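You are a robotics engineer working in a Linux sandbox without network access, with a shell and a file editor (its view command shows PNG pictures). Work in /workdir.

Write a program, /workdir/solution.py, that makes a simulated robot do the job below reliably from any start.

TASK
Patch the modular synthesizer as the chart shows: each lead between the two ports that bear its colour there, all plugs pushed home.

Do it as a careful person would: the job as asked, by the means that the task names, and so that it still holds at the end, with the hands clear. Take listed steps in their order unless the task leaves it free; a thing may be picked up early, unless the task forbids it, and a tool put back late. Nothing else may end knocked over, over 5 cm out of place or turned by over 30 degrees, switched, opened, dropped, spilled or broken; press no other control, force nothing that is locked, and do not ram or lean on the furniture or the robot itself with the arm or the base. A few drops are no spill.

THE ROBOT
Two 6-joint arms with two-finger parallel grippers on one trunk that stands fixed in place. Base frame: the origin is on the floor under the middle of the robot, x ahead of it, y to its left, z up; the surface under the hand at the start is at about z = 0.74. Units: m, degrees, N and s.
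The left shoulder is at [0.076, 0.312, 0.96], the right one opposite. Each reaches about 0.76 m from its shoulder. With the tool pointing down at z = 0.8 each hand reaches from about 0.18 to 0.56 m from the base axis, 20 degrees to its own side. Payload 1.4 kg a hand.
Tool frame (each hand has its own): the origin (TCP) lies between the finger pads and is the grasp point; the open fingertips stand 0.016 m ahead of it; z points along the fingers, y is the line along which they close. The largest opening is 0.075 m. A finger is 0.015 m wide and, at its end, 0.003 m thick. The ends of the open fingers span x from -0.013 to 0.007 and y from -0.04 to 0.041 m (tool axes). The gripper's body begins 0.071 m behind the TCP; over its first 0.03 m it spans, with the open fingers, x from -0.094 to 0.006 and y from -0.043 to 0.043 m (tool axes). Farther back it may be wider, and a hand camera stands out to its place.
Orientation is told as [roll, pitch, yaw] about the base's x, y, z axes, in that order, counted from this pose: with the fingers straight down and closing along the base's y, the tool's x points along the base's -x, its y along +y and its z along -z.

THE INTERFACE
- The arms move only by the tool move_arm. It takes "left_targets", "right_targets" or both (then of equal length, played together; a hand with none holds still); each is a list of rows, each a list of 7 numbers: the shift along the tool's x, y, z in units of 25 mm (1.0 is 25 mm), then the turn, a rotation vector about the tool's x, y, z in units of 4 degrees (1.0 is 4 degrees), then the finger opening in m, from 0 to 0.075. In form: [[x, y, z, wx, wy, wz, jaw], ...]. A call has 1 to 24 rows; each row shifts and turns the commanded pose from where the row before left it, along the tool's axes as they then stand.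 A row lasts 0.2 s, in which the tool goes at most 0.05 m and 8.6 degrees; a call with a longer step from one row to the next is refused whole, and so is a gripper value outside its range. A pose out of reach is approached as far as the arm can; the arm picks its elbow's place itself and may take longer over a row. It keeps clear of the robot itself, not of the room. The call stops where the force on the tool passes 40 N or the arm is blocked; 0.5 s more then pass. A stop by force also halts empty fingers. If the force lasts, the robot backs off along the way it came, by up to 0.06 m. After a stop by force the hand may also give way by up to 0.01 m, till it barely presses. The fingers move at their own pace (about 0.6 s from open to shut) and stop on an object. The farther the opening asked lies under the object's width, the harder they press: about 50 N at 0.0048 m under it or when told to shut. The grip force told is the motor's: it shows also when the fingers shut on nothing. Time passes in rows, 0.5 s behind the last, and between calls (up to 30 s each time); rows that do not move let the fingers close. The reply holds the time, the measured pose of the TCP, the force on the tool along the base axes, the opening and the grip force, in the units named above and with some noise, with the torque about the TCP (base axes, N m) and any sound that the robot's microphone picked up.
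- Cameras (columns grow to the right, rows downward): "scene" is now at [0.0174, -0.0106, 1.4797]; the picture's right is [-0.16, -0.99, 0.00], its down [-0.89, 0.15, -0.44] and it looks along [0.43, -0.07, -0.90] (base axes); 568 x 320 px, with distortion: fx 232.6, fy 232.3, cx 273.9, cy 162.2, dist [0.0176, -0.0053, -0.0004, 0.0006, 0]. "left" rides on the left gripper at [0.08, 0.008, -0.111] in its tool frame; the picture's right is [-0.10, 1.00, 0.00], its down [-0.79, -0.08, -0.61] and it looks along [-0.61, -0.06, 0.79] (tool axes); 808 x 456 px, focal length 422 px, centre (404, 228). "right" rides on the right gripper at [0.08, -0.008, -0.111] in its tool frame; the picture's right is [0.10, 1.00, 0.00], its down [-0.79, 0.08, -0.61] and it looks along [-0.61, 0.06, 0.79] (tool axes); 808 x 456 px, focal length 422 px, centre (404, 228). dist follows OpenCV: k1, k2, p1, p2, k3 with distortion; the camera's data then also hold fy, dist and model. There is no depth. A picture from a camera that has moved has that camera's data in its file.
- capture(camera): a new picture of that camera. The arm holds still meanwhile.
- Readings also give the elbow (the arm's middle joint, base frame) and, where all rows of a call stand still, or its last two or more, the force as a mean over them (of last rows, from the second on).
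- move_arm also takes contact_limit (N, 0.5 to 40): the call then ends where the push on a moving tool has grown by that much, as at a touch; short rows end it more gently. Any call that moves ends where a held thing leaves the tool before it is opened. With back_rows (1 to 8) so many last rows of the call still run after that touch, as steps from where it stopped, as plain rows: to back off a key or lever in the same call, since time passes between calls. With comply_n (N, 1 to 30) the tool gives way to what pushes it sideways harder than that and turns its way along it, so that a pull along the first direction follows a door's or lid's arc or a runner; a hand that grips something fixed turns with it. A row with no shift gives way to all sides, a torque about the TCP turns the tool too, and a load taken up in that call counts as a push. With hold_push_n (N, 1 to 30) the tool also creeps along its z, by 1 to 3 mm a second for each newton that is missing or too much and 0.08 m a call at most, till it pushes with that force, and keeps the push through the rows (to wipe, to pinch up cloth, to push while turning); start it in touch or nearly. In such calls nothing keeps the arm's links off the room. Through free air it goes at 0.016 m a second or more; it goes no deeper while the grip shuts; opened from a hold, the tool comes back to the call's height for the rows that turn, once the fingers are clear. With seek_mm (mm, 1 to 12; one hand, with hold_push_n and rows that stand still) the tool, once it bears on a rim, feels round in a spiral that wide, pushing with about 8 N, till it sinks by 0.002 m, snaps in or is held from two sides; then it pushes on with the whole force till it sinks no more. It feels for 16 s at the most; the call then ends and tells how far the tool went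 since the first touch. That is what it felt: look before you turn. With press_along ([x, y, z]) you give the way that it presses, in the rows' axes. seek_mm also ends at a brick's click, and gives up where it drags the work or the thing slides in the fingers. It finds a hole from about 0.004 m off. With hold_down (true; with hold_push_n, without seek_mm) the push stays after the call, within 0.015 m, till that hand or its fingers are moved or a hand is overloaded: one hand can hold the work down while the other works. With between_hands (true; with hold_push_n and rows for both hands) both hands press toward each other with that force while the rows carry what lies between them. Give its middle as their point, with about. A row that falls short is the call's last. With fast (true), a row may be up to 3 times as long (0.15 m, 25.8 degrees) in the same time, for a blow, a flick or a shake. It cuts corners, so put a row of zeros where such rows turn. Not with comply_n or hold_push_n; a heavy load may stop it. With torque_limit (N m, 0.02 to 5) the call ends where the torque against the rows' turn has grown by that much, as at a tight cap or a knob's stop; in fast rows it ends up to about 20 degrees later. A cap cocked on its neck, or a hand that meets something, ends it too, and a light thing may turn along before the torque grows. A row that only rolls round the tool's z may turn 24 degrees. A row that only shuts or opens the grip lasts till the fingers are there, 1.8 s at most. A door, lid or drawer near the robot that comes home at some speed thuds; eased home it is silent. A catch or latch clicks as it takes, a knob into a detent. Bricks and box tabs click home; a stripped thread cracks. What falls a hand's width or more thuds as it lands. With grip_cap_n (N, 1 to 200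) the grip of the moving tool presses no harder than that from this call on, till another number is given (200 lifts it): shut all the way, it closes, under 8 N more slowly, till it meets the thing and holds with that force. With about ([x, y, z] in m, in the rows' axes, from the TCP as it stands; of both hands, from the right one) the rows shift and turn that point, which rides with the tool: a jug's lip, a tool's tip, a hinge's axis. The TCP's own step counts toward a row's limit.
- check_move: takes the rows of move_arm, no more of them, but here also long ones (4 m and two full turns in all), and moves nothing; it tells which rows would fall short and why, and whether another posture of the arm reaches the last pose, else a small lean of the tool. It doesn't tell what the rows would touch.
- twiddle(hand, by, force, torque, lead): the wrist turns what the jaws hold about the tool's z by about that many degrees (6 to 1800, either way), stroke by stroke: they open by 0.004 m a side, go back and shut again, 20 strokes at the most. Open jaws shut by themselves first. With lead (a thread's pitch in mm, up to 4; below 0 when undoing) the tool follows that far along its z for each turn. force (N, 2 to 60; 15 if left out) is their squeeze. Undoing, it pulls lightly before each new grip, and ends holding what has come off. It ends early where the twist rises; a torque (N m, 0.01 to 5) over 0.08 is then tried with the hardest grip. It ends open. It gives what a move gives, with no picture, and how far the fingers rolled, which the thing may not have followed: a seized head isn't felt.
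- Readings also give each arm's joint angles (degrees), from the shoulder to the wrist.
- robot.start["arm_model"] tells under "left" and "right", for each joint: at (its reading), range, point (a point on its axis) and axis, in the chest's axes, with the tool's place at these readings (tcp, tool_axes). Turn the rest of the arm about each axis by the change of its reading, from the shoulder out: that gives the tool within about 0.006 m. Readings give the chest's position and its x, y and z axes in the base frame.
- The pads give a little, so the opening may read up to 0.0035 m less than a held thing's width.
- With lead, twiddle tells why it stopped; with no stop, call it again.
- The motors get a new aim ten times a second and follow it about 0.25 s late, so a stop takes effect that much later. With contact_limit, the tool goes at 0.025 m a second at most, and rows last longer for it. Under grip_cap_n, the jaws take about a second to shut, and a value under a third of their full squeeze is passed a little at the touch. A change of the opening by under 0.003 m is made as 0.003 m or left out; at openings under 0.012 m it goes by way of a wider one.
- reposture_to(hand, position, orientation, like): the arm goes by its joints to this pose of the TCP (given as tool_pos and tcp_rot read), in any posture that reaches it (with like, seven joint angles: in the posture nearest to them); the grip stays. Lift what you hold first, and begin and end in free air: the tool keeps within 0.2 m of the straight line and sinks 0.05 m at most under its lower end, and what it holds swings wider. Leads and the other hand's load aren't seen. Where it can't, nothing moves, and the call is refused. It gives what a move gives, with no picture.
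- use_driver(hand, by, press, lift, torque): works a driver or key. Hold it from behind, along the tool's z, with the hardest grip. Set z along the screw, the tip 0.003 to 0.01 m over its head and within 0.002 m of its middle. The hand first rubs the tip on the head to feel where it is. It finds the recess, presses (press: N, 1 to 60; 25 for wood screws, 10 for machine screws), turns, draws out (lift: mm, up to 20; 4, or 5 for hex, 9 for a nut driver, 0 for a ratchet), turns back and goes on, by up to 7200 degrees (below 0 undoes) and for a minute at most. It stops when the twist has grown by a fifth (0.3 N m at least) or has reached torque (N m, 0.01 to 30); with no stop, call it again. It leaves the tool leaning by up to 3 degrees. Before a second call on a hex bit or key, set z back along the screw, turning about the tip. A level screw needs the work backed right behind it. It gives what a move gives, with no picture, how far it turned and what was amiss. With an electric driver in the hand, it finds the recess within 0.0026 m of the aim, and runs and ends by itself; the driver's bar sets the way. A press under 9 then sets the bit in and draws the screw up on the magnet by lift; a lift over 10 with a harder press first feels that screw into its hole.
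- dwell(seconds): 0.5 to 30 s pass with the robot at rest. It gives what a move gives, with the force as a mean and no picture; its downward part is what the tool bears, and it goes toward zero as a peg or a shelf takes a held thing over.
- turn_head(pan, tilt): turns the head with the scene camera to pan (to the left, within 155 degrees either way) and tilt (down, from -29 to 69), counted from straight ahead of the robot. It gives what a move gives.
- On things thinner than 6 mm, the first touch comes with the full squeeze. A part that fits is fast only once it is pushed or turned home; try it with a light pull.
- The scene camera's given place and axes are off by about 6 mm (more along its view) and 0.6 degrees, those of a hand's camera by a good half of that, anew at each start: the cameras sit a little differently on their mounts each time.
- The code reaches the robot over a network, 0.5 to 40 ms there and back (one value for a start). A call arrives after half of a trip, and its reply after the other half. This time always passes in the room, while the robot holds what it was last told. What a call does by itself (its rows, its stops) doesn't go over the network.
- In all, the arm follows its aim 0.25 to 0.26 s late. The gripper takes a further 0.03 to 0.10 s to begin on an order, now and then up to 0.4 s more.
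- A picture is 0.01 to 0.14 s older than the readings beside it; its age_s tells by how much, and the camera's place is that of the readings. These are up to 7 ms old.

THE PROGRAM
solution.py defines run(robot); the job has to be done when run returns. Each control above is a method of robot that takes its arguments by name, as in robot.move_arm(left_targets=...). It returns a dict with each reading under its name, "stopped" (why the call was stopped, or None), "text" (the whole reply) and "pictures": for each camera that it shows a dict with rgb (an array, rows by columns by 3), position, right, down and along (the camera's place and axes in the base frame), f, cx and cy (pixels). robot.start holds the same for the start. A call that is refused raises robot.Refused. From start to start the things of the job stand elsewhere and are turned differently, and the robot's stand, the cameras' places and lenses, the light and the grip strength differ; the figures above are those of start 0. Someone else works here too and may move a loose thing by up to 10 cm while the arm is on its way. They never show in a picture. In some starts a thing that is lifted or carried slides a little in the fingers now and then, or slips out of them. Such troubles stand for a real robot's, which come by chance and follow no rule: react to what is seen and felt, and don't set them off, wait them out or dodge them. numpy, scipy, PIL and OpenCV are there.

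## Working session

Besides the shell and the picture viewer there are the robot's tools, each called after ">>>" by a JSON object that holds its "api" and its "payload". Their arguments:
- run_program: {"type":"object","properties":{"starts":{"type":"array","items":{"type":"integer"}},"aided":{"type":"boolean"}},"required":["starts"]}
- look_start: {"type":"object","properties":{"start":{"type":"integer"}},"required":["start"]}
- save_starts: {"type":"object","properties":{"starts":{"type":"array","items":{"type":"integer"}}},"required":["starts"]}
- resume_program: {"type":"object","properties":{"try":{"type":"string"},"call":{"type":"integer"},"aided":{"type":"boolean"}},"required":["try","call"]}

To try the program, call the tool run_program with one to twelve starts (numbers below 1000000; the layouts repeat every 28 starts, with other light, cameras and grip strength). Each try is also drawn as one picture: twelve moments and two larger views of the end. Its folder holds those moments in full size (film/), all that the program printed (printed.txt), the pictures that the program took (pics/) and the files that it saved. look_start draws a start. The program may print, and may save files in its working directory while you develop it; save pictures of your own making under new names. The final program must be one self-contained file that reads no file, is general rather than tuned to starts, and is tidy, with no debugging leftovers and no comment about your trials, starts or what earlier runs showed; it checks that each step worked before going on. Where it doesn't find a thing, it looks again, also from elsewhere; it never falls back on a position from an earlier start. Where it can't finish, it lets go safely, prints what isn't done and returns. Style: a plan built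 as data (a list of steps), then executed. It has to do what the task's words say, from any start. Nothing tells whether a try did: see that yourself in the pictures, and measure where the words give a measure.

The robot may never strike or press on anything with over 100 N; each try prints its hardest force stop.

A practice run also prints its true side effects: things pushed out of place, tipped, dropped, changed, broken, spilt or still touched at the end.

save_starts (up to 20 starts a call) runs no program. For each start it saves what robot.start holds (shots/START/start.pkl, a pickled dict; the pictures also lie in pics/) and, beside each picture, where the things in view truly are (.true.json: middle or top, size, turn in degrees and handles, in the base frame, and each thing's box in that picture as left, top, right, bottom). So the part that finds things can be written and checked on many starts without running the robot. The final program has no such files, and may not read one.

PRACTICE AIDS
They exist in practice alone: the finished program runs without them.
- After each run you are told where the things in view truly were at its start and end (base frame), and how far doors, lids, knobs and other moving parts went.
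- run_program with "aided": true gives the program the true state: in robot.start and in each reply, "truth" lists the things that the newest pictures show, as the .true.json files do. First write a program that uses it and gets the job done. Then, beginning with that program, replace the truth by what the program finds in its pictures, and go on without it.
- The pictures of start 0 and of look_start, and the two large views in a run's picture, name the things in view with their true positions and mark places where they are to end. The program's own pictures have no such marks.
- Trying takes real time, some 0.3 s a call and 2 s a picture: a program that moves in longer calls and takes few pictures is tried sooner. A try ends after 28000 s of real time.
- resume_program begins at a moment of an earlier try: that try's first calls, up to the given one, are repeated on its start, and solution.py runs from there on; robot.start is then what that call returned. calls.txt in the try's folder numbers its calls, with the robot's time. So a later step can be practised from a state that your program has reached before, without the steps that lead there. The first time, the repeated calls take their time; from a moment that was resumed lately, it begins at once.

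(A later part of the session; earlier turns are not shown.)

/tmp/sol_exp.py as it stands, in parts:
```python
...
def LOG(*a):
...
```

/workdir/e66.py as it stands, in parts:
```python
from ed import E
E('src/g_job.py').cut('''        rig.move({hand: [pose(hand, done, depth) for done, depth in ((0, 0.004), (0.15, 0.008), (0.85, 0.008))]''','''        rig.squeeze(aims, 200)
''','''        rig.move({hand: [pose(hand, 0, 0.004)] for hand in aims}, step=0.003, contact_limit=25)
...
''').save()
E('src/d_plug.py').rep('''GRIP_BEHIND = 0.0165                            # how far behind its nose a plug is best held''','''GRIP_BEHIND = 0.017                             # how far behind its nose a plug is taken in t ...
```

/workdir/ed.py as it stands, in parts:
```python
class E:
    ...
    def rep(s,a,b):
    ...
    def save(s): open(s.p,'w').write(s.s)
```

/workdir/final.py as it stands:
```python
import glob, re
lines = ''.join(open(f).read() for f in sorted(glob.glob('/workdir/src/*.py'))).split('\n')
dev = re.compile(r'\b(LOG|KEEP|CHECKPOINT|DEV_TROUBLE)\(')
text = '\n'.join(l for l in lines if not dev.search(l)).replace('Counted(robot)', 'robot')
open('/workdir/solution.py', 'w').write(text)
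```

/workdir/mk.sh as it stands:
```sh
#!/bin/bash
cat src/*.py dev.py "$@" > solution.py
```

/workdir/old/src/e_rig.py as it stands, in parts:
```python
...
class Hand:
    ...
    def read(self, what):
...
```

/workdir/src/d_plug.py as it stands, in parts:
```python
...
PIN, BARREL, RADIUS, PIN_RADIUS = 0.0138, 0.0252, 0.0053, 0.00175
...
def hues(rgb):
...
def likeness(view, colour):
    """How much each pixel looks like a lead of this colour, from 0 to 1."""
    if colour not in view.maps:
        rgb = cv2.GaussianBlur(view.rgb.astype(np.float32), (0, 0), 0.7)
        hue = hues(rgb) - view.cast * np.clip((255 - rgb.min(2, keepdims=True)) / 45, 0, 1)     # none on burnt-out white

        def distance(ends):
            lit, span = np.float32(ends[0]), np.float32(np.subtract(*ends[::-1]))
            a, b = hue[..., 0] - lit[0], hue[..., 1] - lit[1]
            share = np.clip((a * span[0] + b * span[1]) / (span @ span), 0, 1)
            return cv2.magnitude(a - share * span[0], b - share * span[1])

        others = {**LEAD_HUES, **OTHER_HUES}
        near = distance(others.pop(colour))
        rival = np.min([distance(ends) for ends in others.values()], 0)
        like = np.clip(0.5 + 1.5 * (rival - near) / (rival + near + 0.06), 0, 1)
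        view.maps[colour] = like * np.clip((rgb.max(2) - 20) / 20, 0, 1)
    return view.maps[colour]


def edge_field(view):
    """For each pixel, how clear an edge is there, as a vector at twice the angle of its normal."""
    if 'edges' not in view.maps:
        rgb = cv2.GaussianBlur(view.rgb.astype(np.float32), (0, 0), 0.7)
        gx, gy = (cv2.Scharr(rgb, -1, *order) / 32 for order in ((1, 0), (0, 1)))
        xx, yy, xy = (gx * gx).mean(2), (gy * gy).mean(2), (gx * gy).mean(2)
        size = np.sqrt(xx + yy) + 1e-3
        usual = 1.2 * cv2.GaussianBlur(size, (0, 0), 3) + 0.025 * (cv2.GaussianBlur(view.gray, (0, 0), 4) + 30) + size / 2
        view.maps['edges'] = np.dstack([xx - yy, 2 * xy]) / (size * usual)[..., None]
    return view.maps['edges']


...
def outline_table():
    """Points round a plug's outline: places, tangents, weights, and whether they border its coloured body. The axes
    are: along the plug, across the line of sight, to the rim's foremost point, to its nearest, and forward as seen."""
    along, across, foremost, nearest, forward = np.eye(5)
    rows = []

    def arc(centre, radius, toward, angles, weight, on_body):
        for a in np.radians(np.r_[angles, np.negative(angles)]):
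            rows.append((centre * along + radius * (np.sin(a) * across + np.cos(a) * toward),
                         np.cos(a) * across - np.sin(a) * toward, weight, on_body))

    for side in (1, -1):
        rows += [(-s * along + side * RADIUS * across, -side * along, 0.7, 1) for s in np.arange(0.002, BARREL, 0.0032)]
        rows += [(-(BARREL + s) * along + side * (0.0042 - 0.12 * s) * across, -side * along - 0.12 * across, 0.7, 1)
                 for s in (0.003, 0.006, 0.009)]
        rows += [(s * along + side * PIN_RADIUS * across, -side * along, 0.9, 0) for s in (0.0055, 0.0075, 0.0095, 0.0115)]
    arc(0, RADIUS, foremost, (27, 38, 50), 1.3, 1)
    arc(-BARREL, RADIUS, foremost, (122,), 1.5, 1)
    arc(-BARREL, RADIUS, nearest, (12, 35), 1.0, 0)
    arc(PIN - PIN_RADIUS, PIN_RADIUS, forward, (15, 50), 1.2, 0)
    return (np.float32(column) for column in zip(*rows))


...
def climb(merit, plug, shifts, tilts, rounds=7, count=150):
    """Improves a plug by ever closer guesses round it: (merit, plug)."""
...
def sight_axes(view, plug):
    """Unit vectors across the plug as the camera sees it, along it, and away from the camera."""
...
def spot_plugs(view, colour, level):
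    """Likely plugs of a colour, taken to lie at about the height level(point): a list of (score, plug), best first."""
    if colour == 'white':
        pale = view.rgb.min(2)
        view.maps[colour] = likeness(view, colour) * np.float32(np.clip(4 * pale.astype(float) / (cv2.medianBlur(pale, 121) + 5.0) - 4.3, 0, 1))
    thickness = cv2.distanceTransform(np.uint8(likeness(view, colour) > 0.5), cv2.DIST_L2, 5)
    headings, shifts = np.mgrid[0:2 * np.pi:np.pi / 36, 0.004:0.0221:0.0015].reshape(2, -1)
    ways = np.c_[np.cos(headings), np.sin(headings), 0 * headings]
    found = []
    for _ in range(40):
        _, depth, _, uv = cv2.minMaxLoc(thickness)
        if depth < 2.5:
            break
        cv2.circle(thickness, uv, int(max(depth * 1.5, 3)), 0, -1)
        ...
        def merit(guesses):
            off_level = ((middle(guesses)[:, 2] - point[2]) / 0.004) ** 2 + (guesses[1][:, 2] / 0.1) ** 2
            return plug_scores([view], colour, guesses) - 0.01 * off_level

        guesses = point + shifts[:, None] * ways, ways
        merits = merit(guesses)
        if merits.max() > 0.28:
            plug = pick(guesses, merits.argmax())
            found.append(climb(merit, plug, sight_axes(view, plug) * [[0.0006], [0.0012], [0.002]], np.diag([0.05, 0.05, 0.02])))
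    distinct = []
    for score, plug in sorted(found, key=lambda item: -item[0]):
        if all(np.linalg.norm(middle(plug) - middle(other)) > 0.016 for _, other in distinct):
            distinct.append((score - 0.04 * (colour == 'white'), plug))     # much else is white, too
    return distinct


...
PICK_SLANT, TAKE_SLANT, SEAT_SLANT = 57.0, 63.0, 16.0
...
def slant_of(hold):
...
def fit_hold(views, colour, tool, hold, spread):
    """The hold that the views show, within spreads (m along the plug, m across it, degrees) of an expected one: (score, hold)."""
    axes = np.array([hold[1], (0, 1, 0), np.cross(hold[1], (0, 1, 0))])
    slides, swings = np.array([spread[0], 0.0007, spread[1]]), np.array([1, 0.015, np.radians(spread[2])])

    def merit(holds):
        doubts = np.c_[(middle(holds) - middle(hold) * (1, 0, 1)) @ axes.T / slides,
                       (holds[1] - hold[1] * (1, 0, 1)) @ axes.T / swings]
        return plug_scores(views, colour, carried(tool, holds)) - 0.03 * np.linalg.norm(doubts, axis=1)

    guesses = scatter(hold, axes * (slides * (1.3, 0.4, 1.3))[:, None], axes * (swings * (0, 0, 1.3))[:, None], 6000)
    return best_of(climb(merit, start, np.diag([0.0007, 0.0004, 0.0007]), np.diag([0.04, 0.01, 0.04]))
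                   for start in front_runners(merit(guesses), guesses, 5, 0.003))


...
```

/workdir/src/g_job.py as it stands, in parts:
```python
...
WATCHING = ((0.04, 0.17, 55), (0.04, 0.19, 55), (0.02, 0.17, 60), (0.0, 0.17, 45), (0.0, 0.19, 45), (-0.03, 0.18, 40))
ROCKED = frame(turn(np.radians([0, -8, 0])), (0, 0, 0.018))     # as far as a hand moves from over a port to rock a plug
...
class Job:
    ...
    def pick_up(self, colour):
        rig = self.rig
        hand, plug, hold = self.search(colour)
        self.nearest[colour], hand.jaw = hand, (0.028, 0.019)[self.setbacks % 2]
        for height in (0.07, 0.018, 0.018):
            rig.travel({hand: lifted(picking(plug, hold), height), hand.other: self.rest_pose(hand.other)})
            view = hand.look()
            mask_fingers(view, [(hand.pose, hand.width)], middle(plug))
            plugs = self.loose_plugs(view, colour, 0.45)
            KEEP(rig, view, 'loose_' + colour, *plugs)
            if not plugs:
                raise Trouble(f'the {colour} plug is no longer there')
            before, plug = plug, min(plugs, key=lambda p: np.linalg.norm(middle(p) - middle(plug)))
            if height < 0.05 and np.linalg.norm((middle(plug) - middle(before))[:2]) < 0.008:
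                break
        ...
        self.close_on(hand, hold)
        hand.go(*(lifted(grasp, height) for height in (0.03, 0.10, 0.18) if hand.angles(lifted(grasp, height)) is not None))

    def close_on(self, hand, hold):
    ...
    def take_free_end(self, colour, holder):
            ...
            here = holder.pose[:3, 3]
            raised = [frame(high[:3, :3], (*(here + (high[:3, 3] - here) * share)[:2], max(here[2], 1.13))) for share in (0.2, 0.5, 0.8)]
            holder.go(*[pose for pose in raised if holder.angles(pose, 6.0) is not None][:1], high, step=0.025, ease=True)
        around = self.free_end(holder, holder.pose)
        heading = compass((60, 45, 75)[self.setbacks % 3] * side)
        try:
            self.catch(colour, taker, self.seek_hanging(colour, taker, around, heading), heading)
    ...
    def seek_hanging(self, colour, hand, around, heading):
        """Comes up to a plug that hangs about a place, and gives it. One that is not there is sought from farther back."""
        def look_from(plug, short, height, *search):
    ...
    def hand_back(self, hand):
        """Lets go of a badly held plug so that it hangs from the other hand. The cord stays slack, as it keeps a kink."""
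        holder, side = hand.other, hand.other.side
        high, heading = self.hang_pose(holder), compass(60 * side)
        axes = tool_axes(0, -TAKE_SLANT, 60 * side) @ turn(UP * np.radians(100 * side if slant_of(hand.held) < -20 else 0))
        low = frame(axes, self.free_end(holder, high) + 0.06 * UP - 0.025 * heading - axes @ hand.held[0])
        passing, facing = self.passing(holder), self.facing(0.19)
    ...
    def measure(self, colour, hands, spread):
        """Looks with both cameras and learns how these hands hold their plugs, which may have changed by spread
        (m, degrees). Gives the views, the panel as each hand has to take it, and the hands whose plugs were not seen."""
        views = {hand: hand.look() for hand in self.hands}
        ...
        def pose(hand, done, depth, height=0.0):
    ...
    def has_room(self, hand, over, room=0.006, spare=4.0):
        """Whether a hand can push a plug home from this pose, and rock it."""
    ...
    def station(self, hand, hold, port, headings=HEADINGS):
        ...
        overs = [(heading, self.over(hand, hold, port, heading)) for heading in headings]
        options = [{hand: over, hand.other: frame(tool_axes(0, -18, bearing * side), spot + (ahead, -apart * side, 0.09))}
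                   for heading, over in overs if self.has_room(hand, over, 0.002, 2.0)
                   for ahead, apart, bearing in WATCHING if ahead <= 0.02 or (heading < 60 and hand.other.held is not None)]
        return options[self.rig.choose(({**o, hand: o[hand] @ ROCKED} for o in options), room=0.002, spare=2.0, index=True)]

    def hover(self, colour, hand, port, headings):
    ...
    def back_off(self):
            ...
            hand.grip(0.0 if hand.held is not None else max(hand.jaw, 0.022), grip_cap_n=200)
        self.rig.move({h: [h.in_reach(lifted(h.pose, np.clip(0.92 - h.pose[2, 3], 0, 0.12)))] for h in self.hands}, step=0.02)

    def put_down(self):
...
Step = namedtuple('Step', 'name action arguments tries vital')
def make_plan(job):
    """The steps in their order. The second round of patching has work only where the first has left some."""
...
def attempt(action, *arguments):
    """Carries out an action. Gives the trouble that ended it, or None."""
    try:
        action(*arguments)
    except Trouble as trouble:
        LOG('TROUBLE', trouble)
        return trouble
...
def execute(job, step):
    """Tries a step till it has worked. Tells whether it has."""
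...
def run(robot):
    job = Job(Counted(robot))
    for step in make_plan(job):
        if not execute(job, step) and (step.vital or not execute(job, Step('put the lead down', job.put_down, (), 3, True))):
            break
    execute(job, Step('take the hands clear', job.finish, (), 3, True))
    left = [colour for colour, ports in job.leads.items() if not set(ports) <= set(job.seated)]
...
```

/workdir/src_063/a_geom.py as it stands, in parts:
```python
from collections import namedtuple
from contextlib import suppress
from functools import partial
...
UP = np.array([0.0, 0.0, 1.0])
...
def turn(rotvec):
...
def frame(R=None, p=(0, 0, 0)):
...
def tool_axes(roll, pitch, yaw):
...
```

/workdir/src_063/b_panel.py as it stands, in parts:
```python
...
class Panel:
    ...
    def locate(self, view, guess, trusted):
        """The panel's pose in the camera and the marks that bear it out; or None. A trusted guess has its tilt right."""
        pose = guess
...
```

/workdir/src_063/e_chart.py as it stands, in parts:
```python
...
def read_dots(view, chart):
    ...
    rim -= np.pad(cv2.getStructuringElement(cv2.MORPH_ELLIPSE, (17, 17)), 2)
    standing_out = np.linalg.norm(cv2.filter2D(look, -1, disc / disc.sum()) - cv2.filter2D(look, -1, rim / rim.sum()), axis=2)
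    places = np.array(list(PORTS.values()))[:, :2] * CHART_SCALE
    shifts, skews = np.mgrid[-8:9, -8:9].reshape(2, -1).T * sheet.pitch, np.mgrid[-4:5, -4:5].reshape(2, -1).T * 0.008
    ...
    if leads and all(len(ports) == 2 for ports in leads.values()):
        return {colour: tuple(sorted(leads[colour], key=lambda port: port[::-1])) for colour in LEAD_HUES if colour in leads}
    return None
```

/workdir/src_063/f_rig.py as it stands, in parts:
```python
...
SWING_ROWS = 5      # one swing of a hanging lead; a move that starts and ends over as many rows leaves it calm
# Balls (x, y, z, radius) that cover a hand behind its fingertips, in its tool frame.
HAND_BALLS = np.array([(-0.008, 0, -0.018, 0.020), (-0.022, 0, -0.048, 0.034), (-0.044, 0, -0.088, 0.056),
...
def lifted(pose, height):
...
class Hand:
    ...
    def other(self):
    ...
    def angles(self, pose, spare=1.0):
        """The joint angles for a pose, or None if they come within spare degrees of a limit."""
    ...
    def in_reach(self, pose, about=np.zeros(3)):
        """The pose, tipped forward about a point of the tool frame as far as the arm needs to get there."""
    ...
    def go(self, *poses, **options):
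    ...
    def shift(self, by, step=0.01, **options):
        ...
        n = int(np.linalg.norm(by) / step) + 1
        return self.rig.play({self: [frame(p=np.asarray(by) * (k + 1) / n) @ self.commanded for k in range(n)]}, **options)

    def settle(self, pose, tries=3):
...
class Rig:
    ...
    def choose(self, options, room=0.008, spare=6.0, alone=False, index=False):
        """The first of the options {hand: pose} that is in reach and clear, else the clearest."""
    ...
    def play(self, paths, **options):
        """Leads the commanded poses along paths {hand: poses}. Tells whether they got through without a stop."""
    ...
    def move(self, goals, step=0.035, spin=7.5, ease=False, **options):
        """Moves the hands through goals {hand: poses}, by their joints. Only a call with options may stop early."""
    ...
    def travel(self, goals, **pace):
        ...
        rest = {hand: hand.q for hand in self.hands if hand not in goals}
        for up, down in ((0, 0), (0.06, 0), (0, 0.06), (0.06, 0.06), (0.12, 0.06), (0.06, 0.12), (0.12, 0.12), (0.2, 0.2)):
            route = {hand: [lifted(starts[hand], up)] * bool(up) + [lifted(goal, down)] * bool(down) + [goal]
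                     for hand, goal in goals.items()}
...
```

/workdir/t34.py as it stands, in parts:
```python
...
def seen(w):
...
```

```bash
cd /workdir && cat > e71.py <<'E'
from ed import E
E('src/a_geom.py').rep('from collections import namedtuple\n','''"""Patches a modular synthesizer as its chart shows.

The arms are first gauged against the synthesizer's panel, and the chart is read. Then, lead by lead: one hand picks up
a plug, the other takes the plug that hangs free, both plugs are turned in the fingers against the case's back wall,
and each is pushed into its port till it snaps. At last the plugs are looked at, and what is amiss is done again.
"""
from collections import namedtuple
''').save()
E('src/b_panel.py').rep('''or None. A trusted guess has its tilt right."""''','''or None. A trusted guess tilts right."""''').save()
E('src/d_plug.py').rep('''        hue = hues(rgb) - view.cast * np.clip((255 - rgb.min(2, keepdims=True)) / 45, 0, 1)     # none on burnt-out white
''','''        unburnt = np.clip((255 - rgb.min(2, keepdims=True)) / 45, 0, 1)     # burnt-out white has no cast
        hue = hues(rgb) - view.cast * unburnt
''').rep('''        usual = 1.2 * cv2.GaussianBlur(size, (0, 0), 3) + 0.025 * (cv2.GaussianBlur(view.gray, (0, 0), 4) + 30) + size / 2
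''','''        grain = 0.025 * (cv2.GaussianBlur(view.gray, (0, 0), 4) + 30)
        usual = 1.2 * cv2.GaussianBlur(size, (0, 0), 3) + grain + size / 2
''').rep('''        rows += [(s * along + side * PIN_RADIUS * across, -side * along, 0.9, 0) for s in (0.0055, 0.0075, 0.0095, 0.0115)]
''','''        rows += [(s * along + side * PIN_RADIUS * across, -side * along, 0.9, 0)
                 for s in (0.0055, 0.0075, 0.0095, 0.0115)]
''').rep('''        view.maps[colour] = likeness(view, colour) * np.float32(np.clip(4 * pale.astype(float) / (cv2.medianBlur(pale, 121) + 5.0) - 4.3, 0, 1))
''','''        paler_than_ground = np.clip(4.0 * pale / (cv2.medianBlur(pale, 121) + 5.0) - 4.3, 0, 1)
        view.maps[colour] = likeness(view, colour) * np.float32(paler_than_ground)
''').rep('''            found.append(climb(merit, plug, sight_axes(view, plug) * [[0.0006], [0.0012], [0.002]], np.diag([0.05, 0.05, 0.02])))
''','''            slides = sight_axes(view, plug) * [[0.0006], [0.0012], [0.002]]
            found.append(climb(merit, plug, slides, np.diag([0.05, 0.05, 0.02])))
''').rep('''    """The hold that the views show, within spreads (m along the plug, m across it, degrees) of an expected one: (score, hold)."""
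''','''    """The hold that the views show: (score, hold). It is sought within spreads (m along the plug, m across it,
    degrees) of an expected one."""
''').save()
E('src/e_chart.py').rep('''    standing_out = np.linalg.norm(cv2.filter2D(look, -1, disc / disc.sum()) - cv2.filter2D(look, -1, rim / rim.sum()), axis=2)
''','''    inner, outer = (cv2.filter2D(look, -1, shape / shape.sum()) for shape in (disc, rim))
    standing_out = np.linalg.norm(inner - outer, axis=2)
''').rep('''key=lambda port: port[::-1])) for colour in LEAD_HUES if colour in leads}''','''key=lambda port: port[::-1]))
                for colour in LEAD_HUES if colour in leads}''').save()
E('src/f_rig.py').rep('''        return self.rig.play({self: [frame(p=np.asarray(by) * (k + 1) / n) @ self.commanded for k in range(n)]}, **options)
''','''        poses = [frame(p=np.asarray(by) * (k + 1) / n) @ self.commanded for k in range(n)]
        return self.rig.play({self: poses}, **options)
''').rep('''        for up, down in ((0, 0), (0.06, 0), (0, 0.06), (0.06, 0.06), (0.12, 0.06), (0.06, 0.12), (0.12, 0.12), (0.2, 0.2)):
''','''        for up, down in DETOURS:
''').rep('''# Balls (x, y, z, radius)''','''# Ways from one pose to another: how far the hand first rises, and from how high it comes down.
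DETOURS = ((0, 0), (0.06, 0), (0, 0.06), (0.06, 0.06), (0.12, 0.06), (0.06, 0.12), (0.12, 0.12), (0.2, 0.2))
# Balls (x, y, z, radius)''').save()
E('src/g_job.py').rep('''        hand.go(*(lifted(grasp, height) for height in (0.03, 0.10, 0.18) if hand.angles(lifted(grasp, height)) is not None))
''','''        rising = [lifted(grasp, height) for height in (0.03, 0.10, 0.18)]
        hand.go(*(pose for pose in rising if hand.angles(pose) is not None))
''').rep('''            raised = [frame(high[:3, :3], (*(here + (high[:3, 3] - here) * share)[:2], max(here[2], 1.13))) for share in (0.2, 0.5, 0.8)]
            holder.go(*[pose for pose in raised if holder.angles(pose, 6.0) is not None][:1], high, step=0.025, ease=True)
''','''            raised = [frame(high[:3, :3], (*(here + (high[:3, 3] - here) * share)[:2], max(here[2], 1.13)))
                      for share in (0.2, 0.5, 0.8)]
            by_way_of = [pose for pose in raised if holder.angles(pose, 6.0) is not None][:1]
            holder.go(*by_way_of, high, step=0.025, ease=True)
''').rep('''and gives it. One that is not there is sought from farther back."""''','''and gives it. Failing that, it looks from farther back."""''').rep('''so that it hangs from the other hand. The cord stays slack, as it keeps a kink."""''','''so that it hangs from the other hand. The cord stays slack, lest it kink."""''').rep('''        axes = tool_axes(0, -TAKE_SLANT, 60 * side) @ turn(UP * np.radians(100 * side if slant_of(hand.held) < -20 else 0))
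''','''        roll = np.radians(100 * side if slant_of(hand.held) < -20 else 0)
        axes = tool_axes(0, -TAKE_SLANT, 60 * side) @ turn(UP * roll)
''').rep('''and the hands whose plugs were not seen."""''','''and the hands whose plugs are unseen."""''').rep('''        options = [{hand: over, hand.other: frame(tool_axes(0, -18, bearing * side), spot + (ahead, -apart * side, 0.09))}
                   for heading, over in overs if self.has_room(hand, over, 0.002, 2.0)
                   for ahead, apart, bearing in WATCHING if ahead <= 0.02 or (heading < 60 and hand.other.held is not None)]
        return options[self.rig.choose(({**o, hand: o[hand] @ ROCKED} for o in options), room=0.002, spare=2.0, index=True)]
''','''        watches = [(behind, frame(tool_axes(0, -18, bearing * side), spot + (behind, -beside * side, 0.09)))
                   for behind, beside, bearing in WATCHING]
        options = [{hand: over, hand.other: watch}
                   for heading, over in overs if self.has_room(hand, over, 0.002, 2.0)
                   for behind, watch in watches if behind <= 0.02 or (heading < 60 and hand.other.held is not None)]
        rocked = ({**option, hand: option[hand] @ ROCKED} for option in options)
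        return options[self.rig.choose(rocked, room=0.002, spare=2.0, index=True)]
''').rep('''        self.rig.move({h: [h.in_reach(lifted(h.pose, np.clip(0.92 - h.pose[2, 3], 0, 0.12)))] for h in self.hands}, step=0.02)
''','''        self.rig.move({hand: [hand.in_reach(lifted(hand.pose, np.clip(0.92 - hand.pose[2, 3], 0, 0.12)))]
                       for hand in self.hands}, step=0.02)
''').rep('''    for step in make_plan(job):
        if not execute(job, step) and (step.vital or not execute(job, Step('put the lead down', job.put_down, (), 3, True))):
            break
''','''    give_up_lead = Step('put the lead down', job.put_down, (), 3, True)
    for step in make_plan(job):
        if not execute(job, step) and (step.vital or not execute(job, give_up_lead)):
            break
''').rep('''    """Carries out an action. Gives the trouble that ended it, or None."""
    try:
        action(*arguments)
    except Trouble as trouble:
''','''    """Carries out an action. Gives the trouble that ended it, or None. A picture that defeats the maths is one."""
    try:
        action(*arguments)
    except (Trouble, ValueError, LookupError, cv2.error) as trouble:
''').rep("LOG('TROUBLE', trouble)","LOG('TROUBLE', trouble, type(trouble).__name__)").save()
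E
python3 e71.py; python3 final.py; python3 -c "import solution"; awk 'length>120{print FNR": "$0}' solution.py; grep -n "LOG\|KEEP\|TRUE\|TRUTH\|Counted\|open(\|pickle\|truth" solution.py; sed -n '/^Step = /,$p' solution.py; cp -r src src_071; cp solution.py final_071.py
```

```text
Step = namedtuple('Step', 'name action arguments tries vital')


def make_plan(job):
    """The steps in their order. The second round of patching has work only where the first has left some."""
    preparation = [Step('find the synthesizer', job.survey, (), 4, True),
                   *(Step(f'gauge the {hand.name} arm', job.calibrate, (hand,), 3, True) for hand in job.hands[::-1]),
                   Step('read the chart', job.read_chart, (), 6, True)]
    patching = [*(Step(f'patch the {colour} lead', job.patch, (colour,), 7, False) for colour in LEAD_HUES),
                Step('check that the plugs are home', job.inspect, (), 3, False)]
    return preparation + patching + patching


def attempt(action, *arguments):
    """Carries out an action. Gives the trouble that ended it, or None. A picture that defeats the maths is one."""
    try:
        action(*arguments)
    except (Trouble, ValueError, LookupError, cv2.error) as trouble:
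        return trouble
    return None


def execute(job, step):
    """Tries a step till it has worked. Tells whether it has."""
    for job.setbacks in range(step.tries):
        trouble = attempt(step.action, *step.arguments)
        if trouble is None:
            return True
        attempt(job.back_off)
    print(f'Could not {step.name}: {trouble}.')
    return False


def run(robot):
    job = Job(robot)
    give_up_lead = Step('put the lead down', job.put_down, (), 3, True)
    for step in make_plan(job):
        if not execute(job, step) and (step.vital or not execute(job, give_up_lead)):
            break
    execute(job, Step('take the hands clear', job.finish, (), 3, True))
    left = [colour for colour, ports in job.leads.items() if not set(ports) <= set(job.seated)]
    if left or not job.leads:
        print('Not patched:', ', '.join(left) or 'any lead')
```

```bash
cd /workdir && ./mk.sh x1.py && python3 -c "
print([(s, s%28) for s in (711001,722004,733003,744006,755009,766016,777015,788012,799024,810027)])"
```

```text
[(711001, 25), (722004, 24), (733003, 19), (744006, 18), (755009, 17), (766016, 20), (777015, 15), (788012, 8), (799024, 16), (810027, 15)]
```

>>> {"api": "run_program", "payload": {"starts": [711001,722004,733003,744006,755009,766016,777015,788012,799024,810027]}}

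```text
start 711001: the program ran to its end; ended at 1383 s after 1103 calls; force stops 0; side effects: white patch b is still touched; picture: runs/071_start711001/film.png
truly, at the start (base frame, m): red patch lead middle [0.365, 0.304, 0.751]; red plug middle [0.346, 0.208, 0.754], turned 31.0 degrees; red plug middle [0.384, 0.208, 0.754], turned 90.0 degrees; orange patch lead middle [0.437, 0.305, 0.751]; orange plug middle [0.418, 0.208, 0.754], turned 38.0 degrees; orange plug middle [0.456, 0.208, 0.754], turned 161.0 degrees; yellow patch lead middle [0.381, -0.44, 0.751]; yellow plug middle [0.367, -0.342, 0.754], turned 88.0 degrees; yellow plug middle [0.405, -0.345, 0.754], turned 140.0 degrees; green patch lead middle [0.45, -0.444, 0.751]; green plug middle [0.437, -0.346, 0.754], turned 161.0 degrees; green plug middle [0.475, -0.349, 0.754], turned 18.0 degrees; blue patch lead middle [0.293, 0.305, 0.751]; blue plug middle [0.274, 0.208, 0.754], turned 38.0 degrees; blue plug middle [0.312, 0.208, 0.754], turned 50.0 degrees; purple patch lead middle [0.241, -0.432, 0.751]
truly, at the end (base frame, m): purple patch lead middle [0.412, -0.082, 0.84]; white patch lead middle [0.413, -0.171, 1.106]; white plug middle [0.412, -0.183, 0.969], turned 100.0 degrees; white plug middle [0.374, -0.145, 1.206], turned 78.0 degrees; modular synthesizer middle [0.382, -0.042, 0.77], turned -86.0 degrees; wide lead board middle [0.348, -0.405, 0.744], turned -93.0 degrees; patch chart middle [0.659, 0.017, 0.873], turned -90.0 degrees
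Could not patch the white lead: the plug does not go home.

start 722004: the program ran to its end; ended at 758 s after 610 calls; force stops 0; side effects: none; picture: runs/071_start722004/film.png
truly, at the start (base frame, m): red patch lead middle [0.336, 0.326, 0.751]; red plug middle [0.346, 0.228, 0.754], turned 48.0 degrees; red plug middle [0.383, 0.24, 0.754], turned 107.0 degrees; orange patch lead middle [0.405, 0.348, 0.751]; orange plug middle [0.415, 0.25, 0.754], turned 55.0 degrees; orange plug middle [0.451, 0.261, 0.754], turned 178.0 degrees; yellow patch lead middle [0.403, -0.414, 0.751]; yellow plug middle [0.391, -0.316, 0.754], turned 87.0 degrees; yellow plug middle [0.429, -0.319, 0.754], turned 139.0 degrees; green patch lead middle [0.473, -0.419, 0.751]; green plug middle [0.461, -0.321, 0.754], turned 160.0 degrees; green plug middle [0.499, -0.324, 0.754], turned 17.0 degrees; blue patch lead middle [0.267, 0.306, 0.751]; blue plug middle [0.277, 0.207, 0.754], turned 55.0 degrees; blue plug middle [0.314, 0.219, 0.754], turned 67.0 degrees; purple patch lead middle [0.263, -0.404, 0.751]
truly, at the end (base frame, m): red patch lead middle [0.433, 0.07, 0.811]; red plug middle [0.379, 0.094, 0.799], turned 154.0 degrees; red plug middle [0.41, 0.03, 0.799], turned 96.0 degrees; orange patch lead middle [0.428, 0.029, 0.814]; orange plug middle [0.415, 0.09, 0.799], turned 133.0 degrees; orange plug middle [0.371, 0.002, 0.799], turned 95.0 degrees; yellow patch lead middle [0.428, -0.018, 0.821]; yellow plug middle [0.405, -0.031, 0.799], turned 27.0 degrees; yellow plug middle [0.374, 0.033, 0.799], turned 85.0 degrees; green patch lead middle [0.424, -0.028, 0.837]; green plug middle [0.4, -0.092, 0.799], turned 44.0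 degrees; green plug middle [0.377, 0.063, 0.799], turned 85.0 degrees; blue patch lead middle [0.433, -0.101, 0.823]; blue plug middle [0.361, -0.119, 0.799], turned 114.0 degrees; blue plug middle [0.402, -0.061, 0.799], turned 153.0 degrees; purple patch lead middle [0.432, -0.084, 0.841]

start 733003: the program ran to its end; ended at 741 s after 592 calls; force stops 0; side effects: none; picture: runs/071_start733003/film.png
truly, at the start (base frame, m): red patch lead middle [0.36, 0.307, 0.751]; red plug middle [0.358, 0.209, 0.754], turned 41.0 degrees; red plug middle [0.396, 0.215, 0.754], turned 99.0 degrees; orange patch lead middle [0.432, 0.32, 0.751]; orange plug middle [0.429, 0.221, 0.754], turned 48.0 degrees; orange plug middle [0.467, 0.227, 0.754], turned 171.0 degrees; yellow patch lead middle [0.382, -0.429, 0.751]; yellow plug middle [0.371, -0.332, 0.754], turned 87.0 degrees; yellow plug middle [0.409, -0.335, 0.754], turned 139.0 degrees; green patch lead middle [0.452, -0.436, 0.751]; green plug middle [0.441, -0.338, 0.754], turned 159.0 degrees; green plug middle [0.479, -0.341, 0.754], turned 16.0 degrees; blue patch lead middle [0.29, 0.296, 0.751]; blue plug middle [0.287, 0.197, 0.754], turned 47.0 degrees; blue plug middle [0.325, 0.203, 0.754], turned 59.0 degrees; purple patch lead middle [0.242, -0.418, 0.751]
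truly, at the end (base frame, m): red patch lead middle [0.402, 0.06, 0.814]; red plug middle [0.348, 0.086, 0.799], turned 134.0 degrees; red plug middle [0.382, 0.024, 0.799], turned 84.0 degrees; orange patch lead middle [0.413, 0.032, 0.814]; orange plug middle [0.384, 0.085, 0.799], turned 154.0 degrees; orange plug middle [0.345, -0.006, 0.799], turned 73.0 degrees; yellow patch lead middle [0.407, -0.019, 0.826]; yellow plug middle [0.38, -0.037, 0.799], turned 45.0 degrees; yellow plug middle [0.346, 0.025, 0.799], turned 94.0 degrees; green patch lead middle [0.396, -0.033, 0.835]; green plug middle [0.378, -0.098, 0.799], turned 33.0 degrees; green plug middle [0.347, 0.055, 0.799], turned 98.0 degrees; blue patch lead middle [0.413, -0.103, 0.821]; blue plug middle [0.34, -0.128, 0.799], turned 109.0 degrees; blue plug middle [0.379, -0.068, 0.799], turned 151.0 degrees; purple patch lead middle [0.411, -0.09, 0.836]

start 744006: the program ran to its end; ended at 847 s after 653 calls; force stops 0; side effects: none; picture: runs/071_start744006/film.png
truly, at the start (base frame, m): red patch lead middle [0.371, 0.319, 0.751]; red plug middle [0.345, 0.224, 0.754], turned 27.0 degrees; red plug middle [0.382, 0.221, 0.754], turned 85.0 degrees; orange patch lead middle [0.443, 0.313, 0.751]; orange plug middle [0.416, 0.218, 0.754], turned 34.0 degrees; orange plug middle [0.454, 0.215, 0.754], turned 157.0 degrees; yellow patch lead middle [0.403, -0.438, 0.751]; yellow plug middle [0.386, -0.341, 0.754], turned 90.0 degrees; yellow plug middle [0.424, -0.342, 0.754], turned 142.0 degrees; green patch lead middle [0.473, -0.44, 0.751]; green plug middle [0.456, -0.343, 0.754], turned 163.0 degrees; green plug middle [0.494, -0.344, 0.754], turned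 20.0 degrees; blue patch lead middle [0.3, 0.325, 0.751]; blue plug middle [0.273, 0.23, 0.754], turned 33.0 degrees; blue plug middle [0.311, 0.227, 0.754], turned 45.0 degrees; purple patch lead middle [0.263, -0.435, 0.751]
truly, at the end (base frame, m): red patch lead middle [0.436, 0.064, 0.809]; red plug middle [0.412, 0.026, 0.799], turned 87.0 degrees; orange patch lead middle [0.421, 0.034, 0.815]; orange plug middle [0.422, 0.086, 0.799], turned 120.0 degrees; orange plug middle [0.372, 0.002, 0.799], turned 95.0 degrees; yellow patch lead middle [0.433, -0.015, 0.823]; yellow plug middle [0.402, -0.034, 0.799], turned 27.0 degrees; yellow plug middle [0.377, 0.032, 0.799], turned 86.0 degrees; green patch lead middle [0.419, -0.029, 0.835]; green plug middle [0.392, -0.094, 0.799], turned 28.0 degrees; green plug middle [0.382, 0.062, 0.799], turned 101.0 degrees; blue patch lead middle [0.425, -0.106, 0.82]; blue plug middle [0.352, -0.118, 0.799], turned 114.0 degrees; blue plug middle [0.397, -0.064, 0.799], turned 152.0 degrees; purple patch lead middle [0.426, -0.089, 0.839]; purple plug middle [0.367, -0.028, 0.799], turned 67.0 degrees

start 755009: the program ran to its end; ended at 745 s after 587 calls; force stops 0; side effects: none; picture: runs/071_start755009/film.png
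truly, at the start (base frame, m): red patch lead middle [0.315, 0.354, 0.751]; red plug middle [0.296, 0.258, 0.754], turned 31.0 degrees; red plug middle [0.334, 0.258, 0.754], turned 90.0 degrees; orange patch lead middle [0.387, 0.355, 0.751]; orange plug middle [0.368, 0.258, 0.754], turned 38.0 degrees; orange plug middle [0.406, 0.258, 0.754], turned 161.0 degrees; yellow patch lead middle [0.333, -0.365, 0.751]; yellow plug middle [0.322, -0.268, 0.754], turned 87.0 degrees; yellow plug middle [0.36, -0.271, 0.754], turned 139.0 degrees; green patch lead middle [0.403, -0.371, 0.751]; green plug middle [0.392, -0.273, 0.754], turned 160.0 degrees; green plug middle [0.43, -0.276, 0.754], turned 17.0 degrees; blue patch lead middle [0.243, 0.355, 0.751]; blue plug middle [0.224, 0.258, 0.754], turned 38.0 degrees; blue plug middle [0.262, 0.258, 0.754], turned 50.0 degrees; purple patch lead middle [0.194, -0.355, 0.751]
truly, at the end (base frame, m): red patch lead middle [0.344, 0.134, 0.812]; red plug middle [0.318, 0.074, 0.799], turned 131.0 degrees; red plug middle [0.275, 0.131, 0.799], turned 139.0 degrees; orange patch lead middle [0.351, 0.087, 0.811]; orange plug middle [0.311, 0.135, 0.799], turned 152.0 degrees; orange plug middle [0.285, 0.04, 0.799], turned 99.0 degrees; yellow patch lead middle [0.355, 0.045, 0.825]; yellow plug middle [0.282, 0.07, 0.799], turned 68.0 degrees; yellow plug middle [0.324, 0.014, 0.799], turned 26.0 degrees; green patch lead middle [0.328, 0.013, 0.825]; green plug middle [0.331, -0.047, 0.799], turned 44.0 degrees; green plug middle [0.278, 0.101, 0.799], turned 84.0 degrees; blue patch lead middle [0.368, -0.043, 0.823]; blue plug middle [0.298, -0.081, 0.799], turned 113.0 degrees; blue plug middle [0.328, -0.017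, 0.799], turned 152.0 degrees; purple patch lead middle [0.358, -0.04, 0.852]

start 766016: the program ran to its end; ended at 757 s after 609 calls; force stops 0; side effects: none; picture: runs/071_start766016/film.png
truly, at the start (base frame, m): red patch lead middle [0.385, 0.33, 0.751]; red plug middle [0.358, 0.236, 0.754], turned 27.0 degrees; red plug middle [0.396, 0.233, 0.754], turned 85.0 degrees; orange patch lead middle [0.457, 0.325, 0.751]; orange plug middle [0.43, 0.23, 0.754], turned 34.0 degrees; orange plug middle [0.468, 0.227, 0.754], turned 157.0 degrees; yellow patch lead middle [0.395, -0.436, 0.751]; yellow plug middle [0.373, -0.34, 0.754], turned 94.0 degrees; yellow plug middle [0.411, -0.339, 0.754], turned 145.0 degrees; green patch lead middle [0.465, -0.434, 0.751]; green plug middle [0.443, -0.338, 0.754], turned 166.0 degrees; green plug middle [0.481, -0.337, 0.754], turned 23.0 degrees; blue patch lead middle [0.314, 0.337, 0.751]; blue plug middle [0.286, 0.242, 0.754], turned 33.0 degrees; blue plug middle [0.324, 0.239, 0.754], turned 45.0 degrees; purple patch lead middle [0.255, -0.44, 0.751]
truly, at the end (base frame, m): red patch lead middle [0.363, 0.071, 0.815]; red plug middle [0.306, 0.092, 0.799], turned 136.0 degrees; red plug middle [0.347, 0.034, 0.799], turned 96.0 degrees; orange patch lead middle [0.378, 0.043, 0.819]; orange plug middle [0.342, 0.095, 0.799], turned 152.0 degrees; orange plug middle [0.314, 0.001, 0.799], turned 89.0 degrees; yellow patch lead middle [0.374, -0.016, 0.823]; yellow plug middle [0.352, -0.027, 0.799], turned 27.0 degrees; yellow plug middle [0.311, 0.031, 0.799], turned 87.0 degrees; green patch lead middle [0.359, -0.028, 0.825]; green plug middle [0.358, -0.088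, 0.799], turned 26.0 degrees; green plug middle [0.309, 0.061, 0.799], turned 86.0 degrees; blue patch lead middle [0.394, -0.091, 0.823]; blue plug middle [0.324, -0.121, 0.799], turned 111.0 degrees; blue plug middle [0.355, -0.057, 0.799], turned 141.0 degrees; purple patch lead middle [0.388, -0.079, 0.834]

start 777015: the program ran to its end; ended at 750 s after 598 calls; force stops 0; side effects: none; picture: runs/071_start777015/film.png
truly, at the start (base frame, m): red patch lead middle [0.315, 0.354, 0.751]; red plug middle [0.296, 0.258, 0.754], turned 31.0 degrees; red plug middle [0.334, 0.258, 0.754], turned 90.0 degrees; orange patch lead middle [0.387, 0.355, 0.751]; orange plug middle [0.368, 0.258, 0.754], turned 38.0 degrees; orange plug middle [0.406, 0.258, 0.754], turned 161.0 degrees; yellow patch lead middle [0.342, -0.362, 0.751]; yellow plug middle [0.33, -0.265, 0.754], turned 88.0 degrees; yellow plug middle [0.368, -0.267, 0.754], turned 139.0 degrees; green patch lead middle [0.412, -0.367, 0.751]; green plug middle [0.4, -0.269, 0.754], turned 160.0 degrees; green plug middle [0.438, -0.272, 0.754], turned 17.0 degrees; blue patch lead middle [0.243, 0.355, 0.751]; blue plug middle [0.224, 0.258, 0.754], turned 38.0 degrees; blue plug middle [0.262, 0.258, 0.754], turned 50.0 degrees; purple patch lead middle [0.203, -0.353, 0.751]
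truly, at the end (base frame, m): red patch lead middle [0.329, 0.136, 0.811]; red plug middle [0.303, 0.078, 0.799], turned 115.0 degrees; red plug middle [0.26, 0.135, 0.799], turned 151.0 degrees; orange patch lead middle [0.331, 0.079, 0.815]; orange plug middle [0.296, 0.139, 0.799], turned 145.0 degrees; orange plug middle [0.271, 0.044, 0.799], turned 91.0 degrees; yellow patch lead middle [0.33, 0.03, 0.823]; yellow plug middle [0.31, 0.018, 0.799], turned 45.0 degrees; yellow plug middle [0.267, 0.074, 0.799], turned 85.0 degrees; green patch lead middle [0.316, 0.017, 0.825]; green plug middle [0.317, -0.043, 0.799], turned 28.0 degrees; green plug middle [0.264, 0.104, 0.799], turned 85.0 degrees; blue patch lead middle [0.354, -0.044, 0.825]; blue plug middle [0.285, -0.078, 0.799], turned 115.0 degrees; blue plug middle [0.314, -0.013, 0.799], turned 137.0 degrees; purple patch lead middle [0.345, -0.038, 0.83]

start 788012: the program ran to its end; ended at 785 s after 643 calls; force stops 0; side effects: none; picture: runs/071_start788012/film.png
truly, at the start (base frame, m): red patch lead middle [0.36, 0.347, 0.751]; red plug middle [0.346, 0.249, 0.754], turned 34.0 degrees; red plug middle [0.384, 0.251, 0.754], turned 92.0 degrees; orange patch lead middle [0.433, 0.35, 0.751]; orange plug middle [0.418, 0.253, 0.754], turned 41.0 degrees; orange plug middle [0.456, 0.254, 0.754], turned 164.0 degrees; yellow patch lead middle [0.39, -0.416, 0.751]; yellow plug middle [0.368, -0.32, 0.754], turned 94.0 degrees; yellow plug middle [0.406, -0.319, 0.754], turned 145.0 degrees; green patch lead middle [0.46, -0.414, 0.751]; green plug middle [0.438, -0.318, 0.754], turned 166.0 degrees; green plug middle [0.476, -0.316, 0.754], turned 23.0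 degrees; blue patch lead middle [0.289, 0.344, 0.751]; blue plug middle [0.274, 0.246, 0.754], turned 40.0 degrees; blue plug middle [0.312, 0.248, 0.754], turned 52.0 degrees; purple patch lead middle [0.25, -0.42, 0.751]
truly, at the end (base frame, m): red patch lead middle [0.418, 0.056, 0.813]; red plug middle [0.364, 0.081, 0.799], turned 152.0 degrees; red plug middle [0.4, 0.019, 0.799], turned 97.0 degrees; orange patch lead middle [0.431, 0.029, 0.816]; orange plug middle [0.4, 0.08, 0.799], turned 147.0 degrees; orange plug middle [0.364, -0.011, 0.799], turned 99.0 degrees; yellow patch lead middle [0.421, -0.029, 0.823]; yellow plug middle [0.4, -0.042, 0.799], turned 48.0 degrees; yellow plug middle [0.364, 0.019, 0.799], turned 87.0 degrees; green patch lead middle [0.407, -0.041, 0.826]; green plug middle [0.4, -0.102, 0.799], turned 27.0 degrees; green plug middle [0.364, 0.05, 0.799], turned 101.0 degrees; blue patch lead middle [0.435, -0.107, 0.821]; blue plug middle [0.364, -0.133, 0.799], turned 113.0 degrees; blue plug middle [0.4, -0.072, 0.799], turned 134.0 degrees; purple patch lead middle [0.432, -0.098, 0.837]

start 799024: the program ran to its end; ended at 970 s after 680 calls; force stops 0; side effects: none; picture: runs/071_start799024/film.png
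truly, at the start (base frame, m): red patch lead middle [0.377, 0.273, 0.751]; red plug middle [0.352, 0.178, 0.754], turned 27.0 degrees; red plug middle [0.39, 0.175, 0.754], turned 85.0 degrees; orange patch lead middle [0.45, 0.268, 0.751]; orange plug middle [0.424, 0.173, 0.754], turned 34.0 degrees; orange plug middle [0.462, 0.17, 0.754], turned 157.0 degrees; yellow patch lead middle [0.374, -0.494, 0.751]; yellow plug middle [0.363, -0.396, 0.754], turned 87.0 degrees; yellow plug middle [0.401, -0.399, 0.754], turned 139.0 degrees; green patch lead middle [0.444, -0.5, 0.751]; green plug middle [0.433, -0.402, 0.754], turned 160.0 degrees; green plug middle [0.471, -0.405, 0.754], turned 16.0 degrees; blue patch lead middle [0.306, 0.278, 0.751]; blue plug middle [0.28, 0.183, 0.754], turned 34.0 degrees; blue plug middle [0.318, 0.18, 0.754], turned 46.0 degrees; purple patch lead middle [0.235, -0.482, 0.751]
truly, at the end (base frame, m): red patch lead middle [0.397, 0.002, 0.807]; red plug middle [0.348, 0.027, 0.799], turned 138.0 degrees; red plug middle [0.382, -0.035, 0.799], turned 99.0 degrees; orange patch lead middle [0.391, -0.028, 0.816]; orange plug middle [0.384, 0.026, 0.799], turned 119.0 degrees; orange plug middle [0.346, -0.065, 0.799], turned 96.0 degrees; yellow patch lead middle [0.404, -0.088, 0.822]; yellow plug middle [0.381, -0.096, 0.799], turned 43.0 degrees; yellow plug middle [0.347, -0.034, 0.799], turned 86.0 degrees; green patch lead middle [0.401, 0.226, 0.759]; green plug middle [0.348, 0.307, 0.755], turned -125.0 degrees; green plug middle [0.467, 0.233, 0.755], turned 17.0 degrees; blue patch lead middle [0.302, 0.279, 0.751]; blue plug middle [0.281, 0.183, 0.755], turned 19.0 degrees; blue plug middle [0.317, 0.182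, 0.755], turned 77.0 degrees; purple patch lead middle [0.235, -0.482, 0.751]
Could not patch the green lead: the plug has slid in the fingers.
Could not put the lead down: there is no clear way.
Not patched: green, blue, purple, white

start 810027: the program ran to its end; ended at 885 s after 696 calls; force stops 0; side effects: none; picture: runs/071_start810027/film.png
truly, at the start (base frame, m): red patch lead middle [0.315, 0.354, 0.751]; red plug middle [0.296, 0.258, 0.754], turned 31.0 degrees; red plug middle [0.334, 0.258, 0.754], turned 90.0 degrees; orange patch lead middle [0.387, 0.355, 0.751]; orange plug middle [0.368, 0.258, 0.754], turned 38.0 degrees; orange plug middle [0.406, 0.258, 0.754], turned 161.0 degrees; yellow patch lead middle [0.342, -0.362, 0.751]; yellow plug middle [0.33, -0.265, 0.754], turned 88.0 degrees; yellow plug middle [0.368, -0.267, 0.754], turned 139.0 degrees; green patch lead middle [0.412, -0.367, 0.751]; green plug middle [0.4, -0.269, 0.754], turned 160.0 degrees; green plug middle [0.438, -0.272, 0.754], turned 17.0 degrees; blue patch lead middle [0.243, 0.355, 0.751]; blue plug middle [0.224, 0.258, 0.754], turned 38.0 degrees; blue plug middle [0.262, 0.258, 0.754], turned 50.0 degrees; purple patch lead middle [0.203, -0.353, 0.751]
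truly, at the end (base frame, m): red patch lead middle [0.328, 0.137, 0.81]; red plug middle [0.303, 0.078, 0.799], turned 114.0 degrees; red plug middle [0.26, 0.135, 0.799], turned 147.0 degrees; orange patch lead middle [0.309, 0.086, 0.812]; orange plug middle [0.296, 0.139, 0.799], turned 138.0 degrees; orange plug middle [0.271, 0.044, 0.799], turned 60.0 degrees; yellow patch lead middle [0.304, 0.014, 0.813]; yellow plug middle [0.31, 0.018, 0.799], turned 46.0 degrees; yellow plug middle [0.267, 0.074, 0.799], turned 87.0 degrees; green patch lead middle [0.326, 0.021, 0.838]; green plug middle [0.317, -0.043, 0.799], turned 34.0 degrees; green plug middle [0.264, 0.104, 0.799], turned 102.0 degrees; blue patch lead middle [0.352, -0.035, 0.82]; blue plug middle [0.285, -0.078, 0.799], turned 109.0 degrees; blue plug middle [0.314, -0.013, 0.799], turned 137.0 degrees; purple patch lead middle [0.348, -0.04, 0.837]
```

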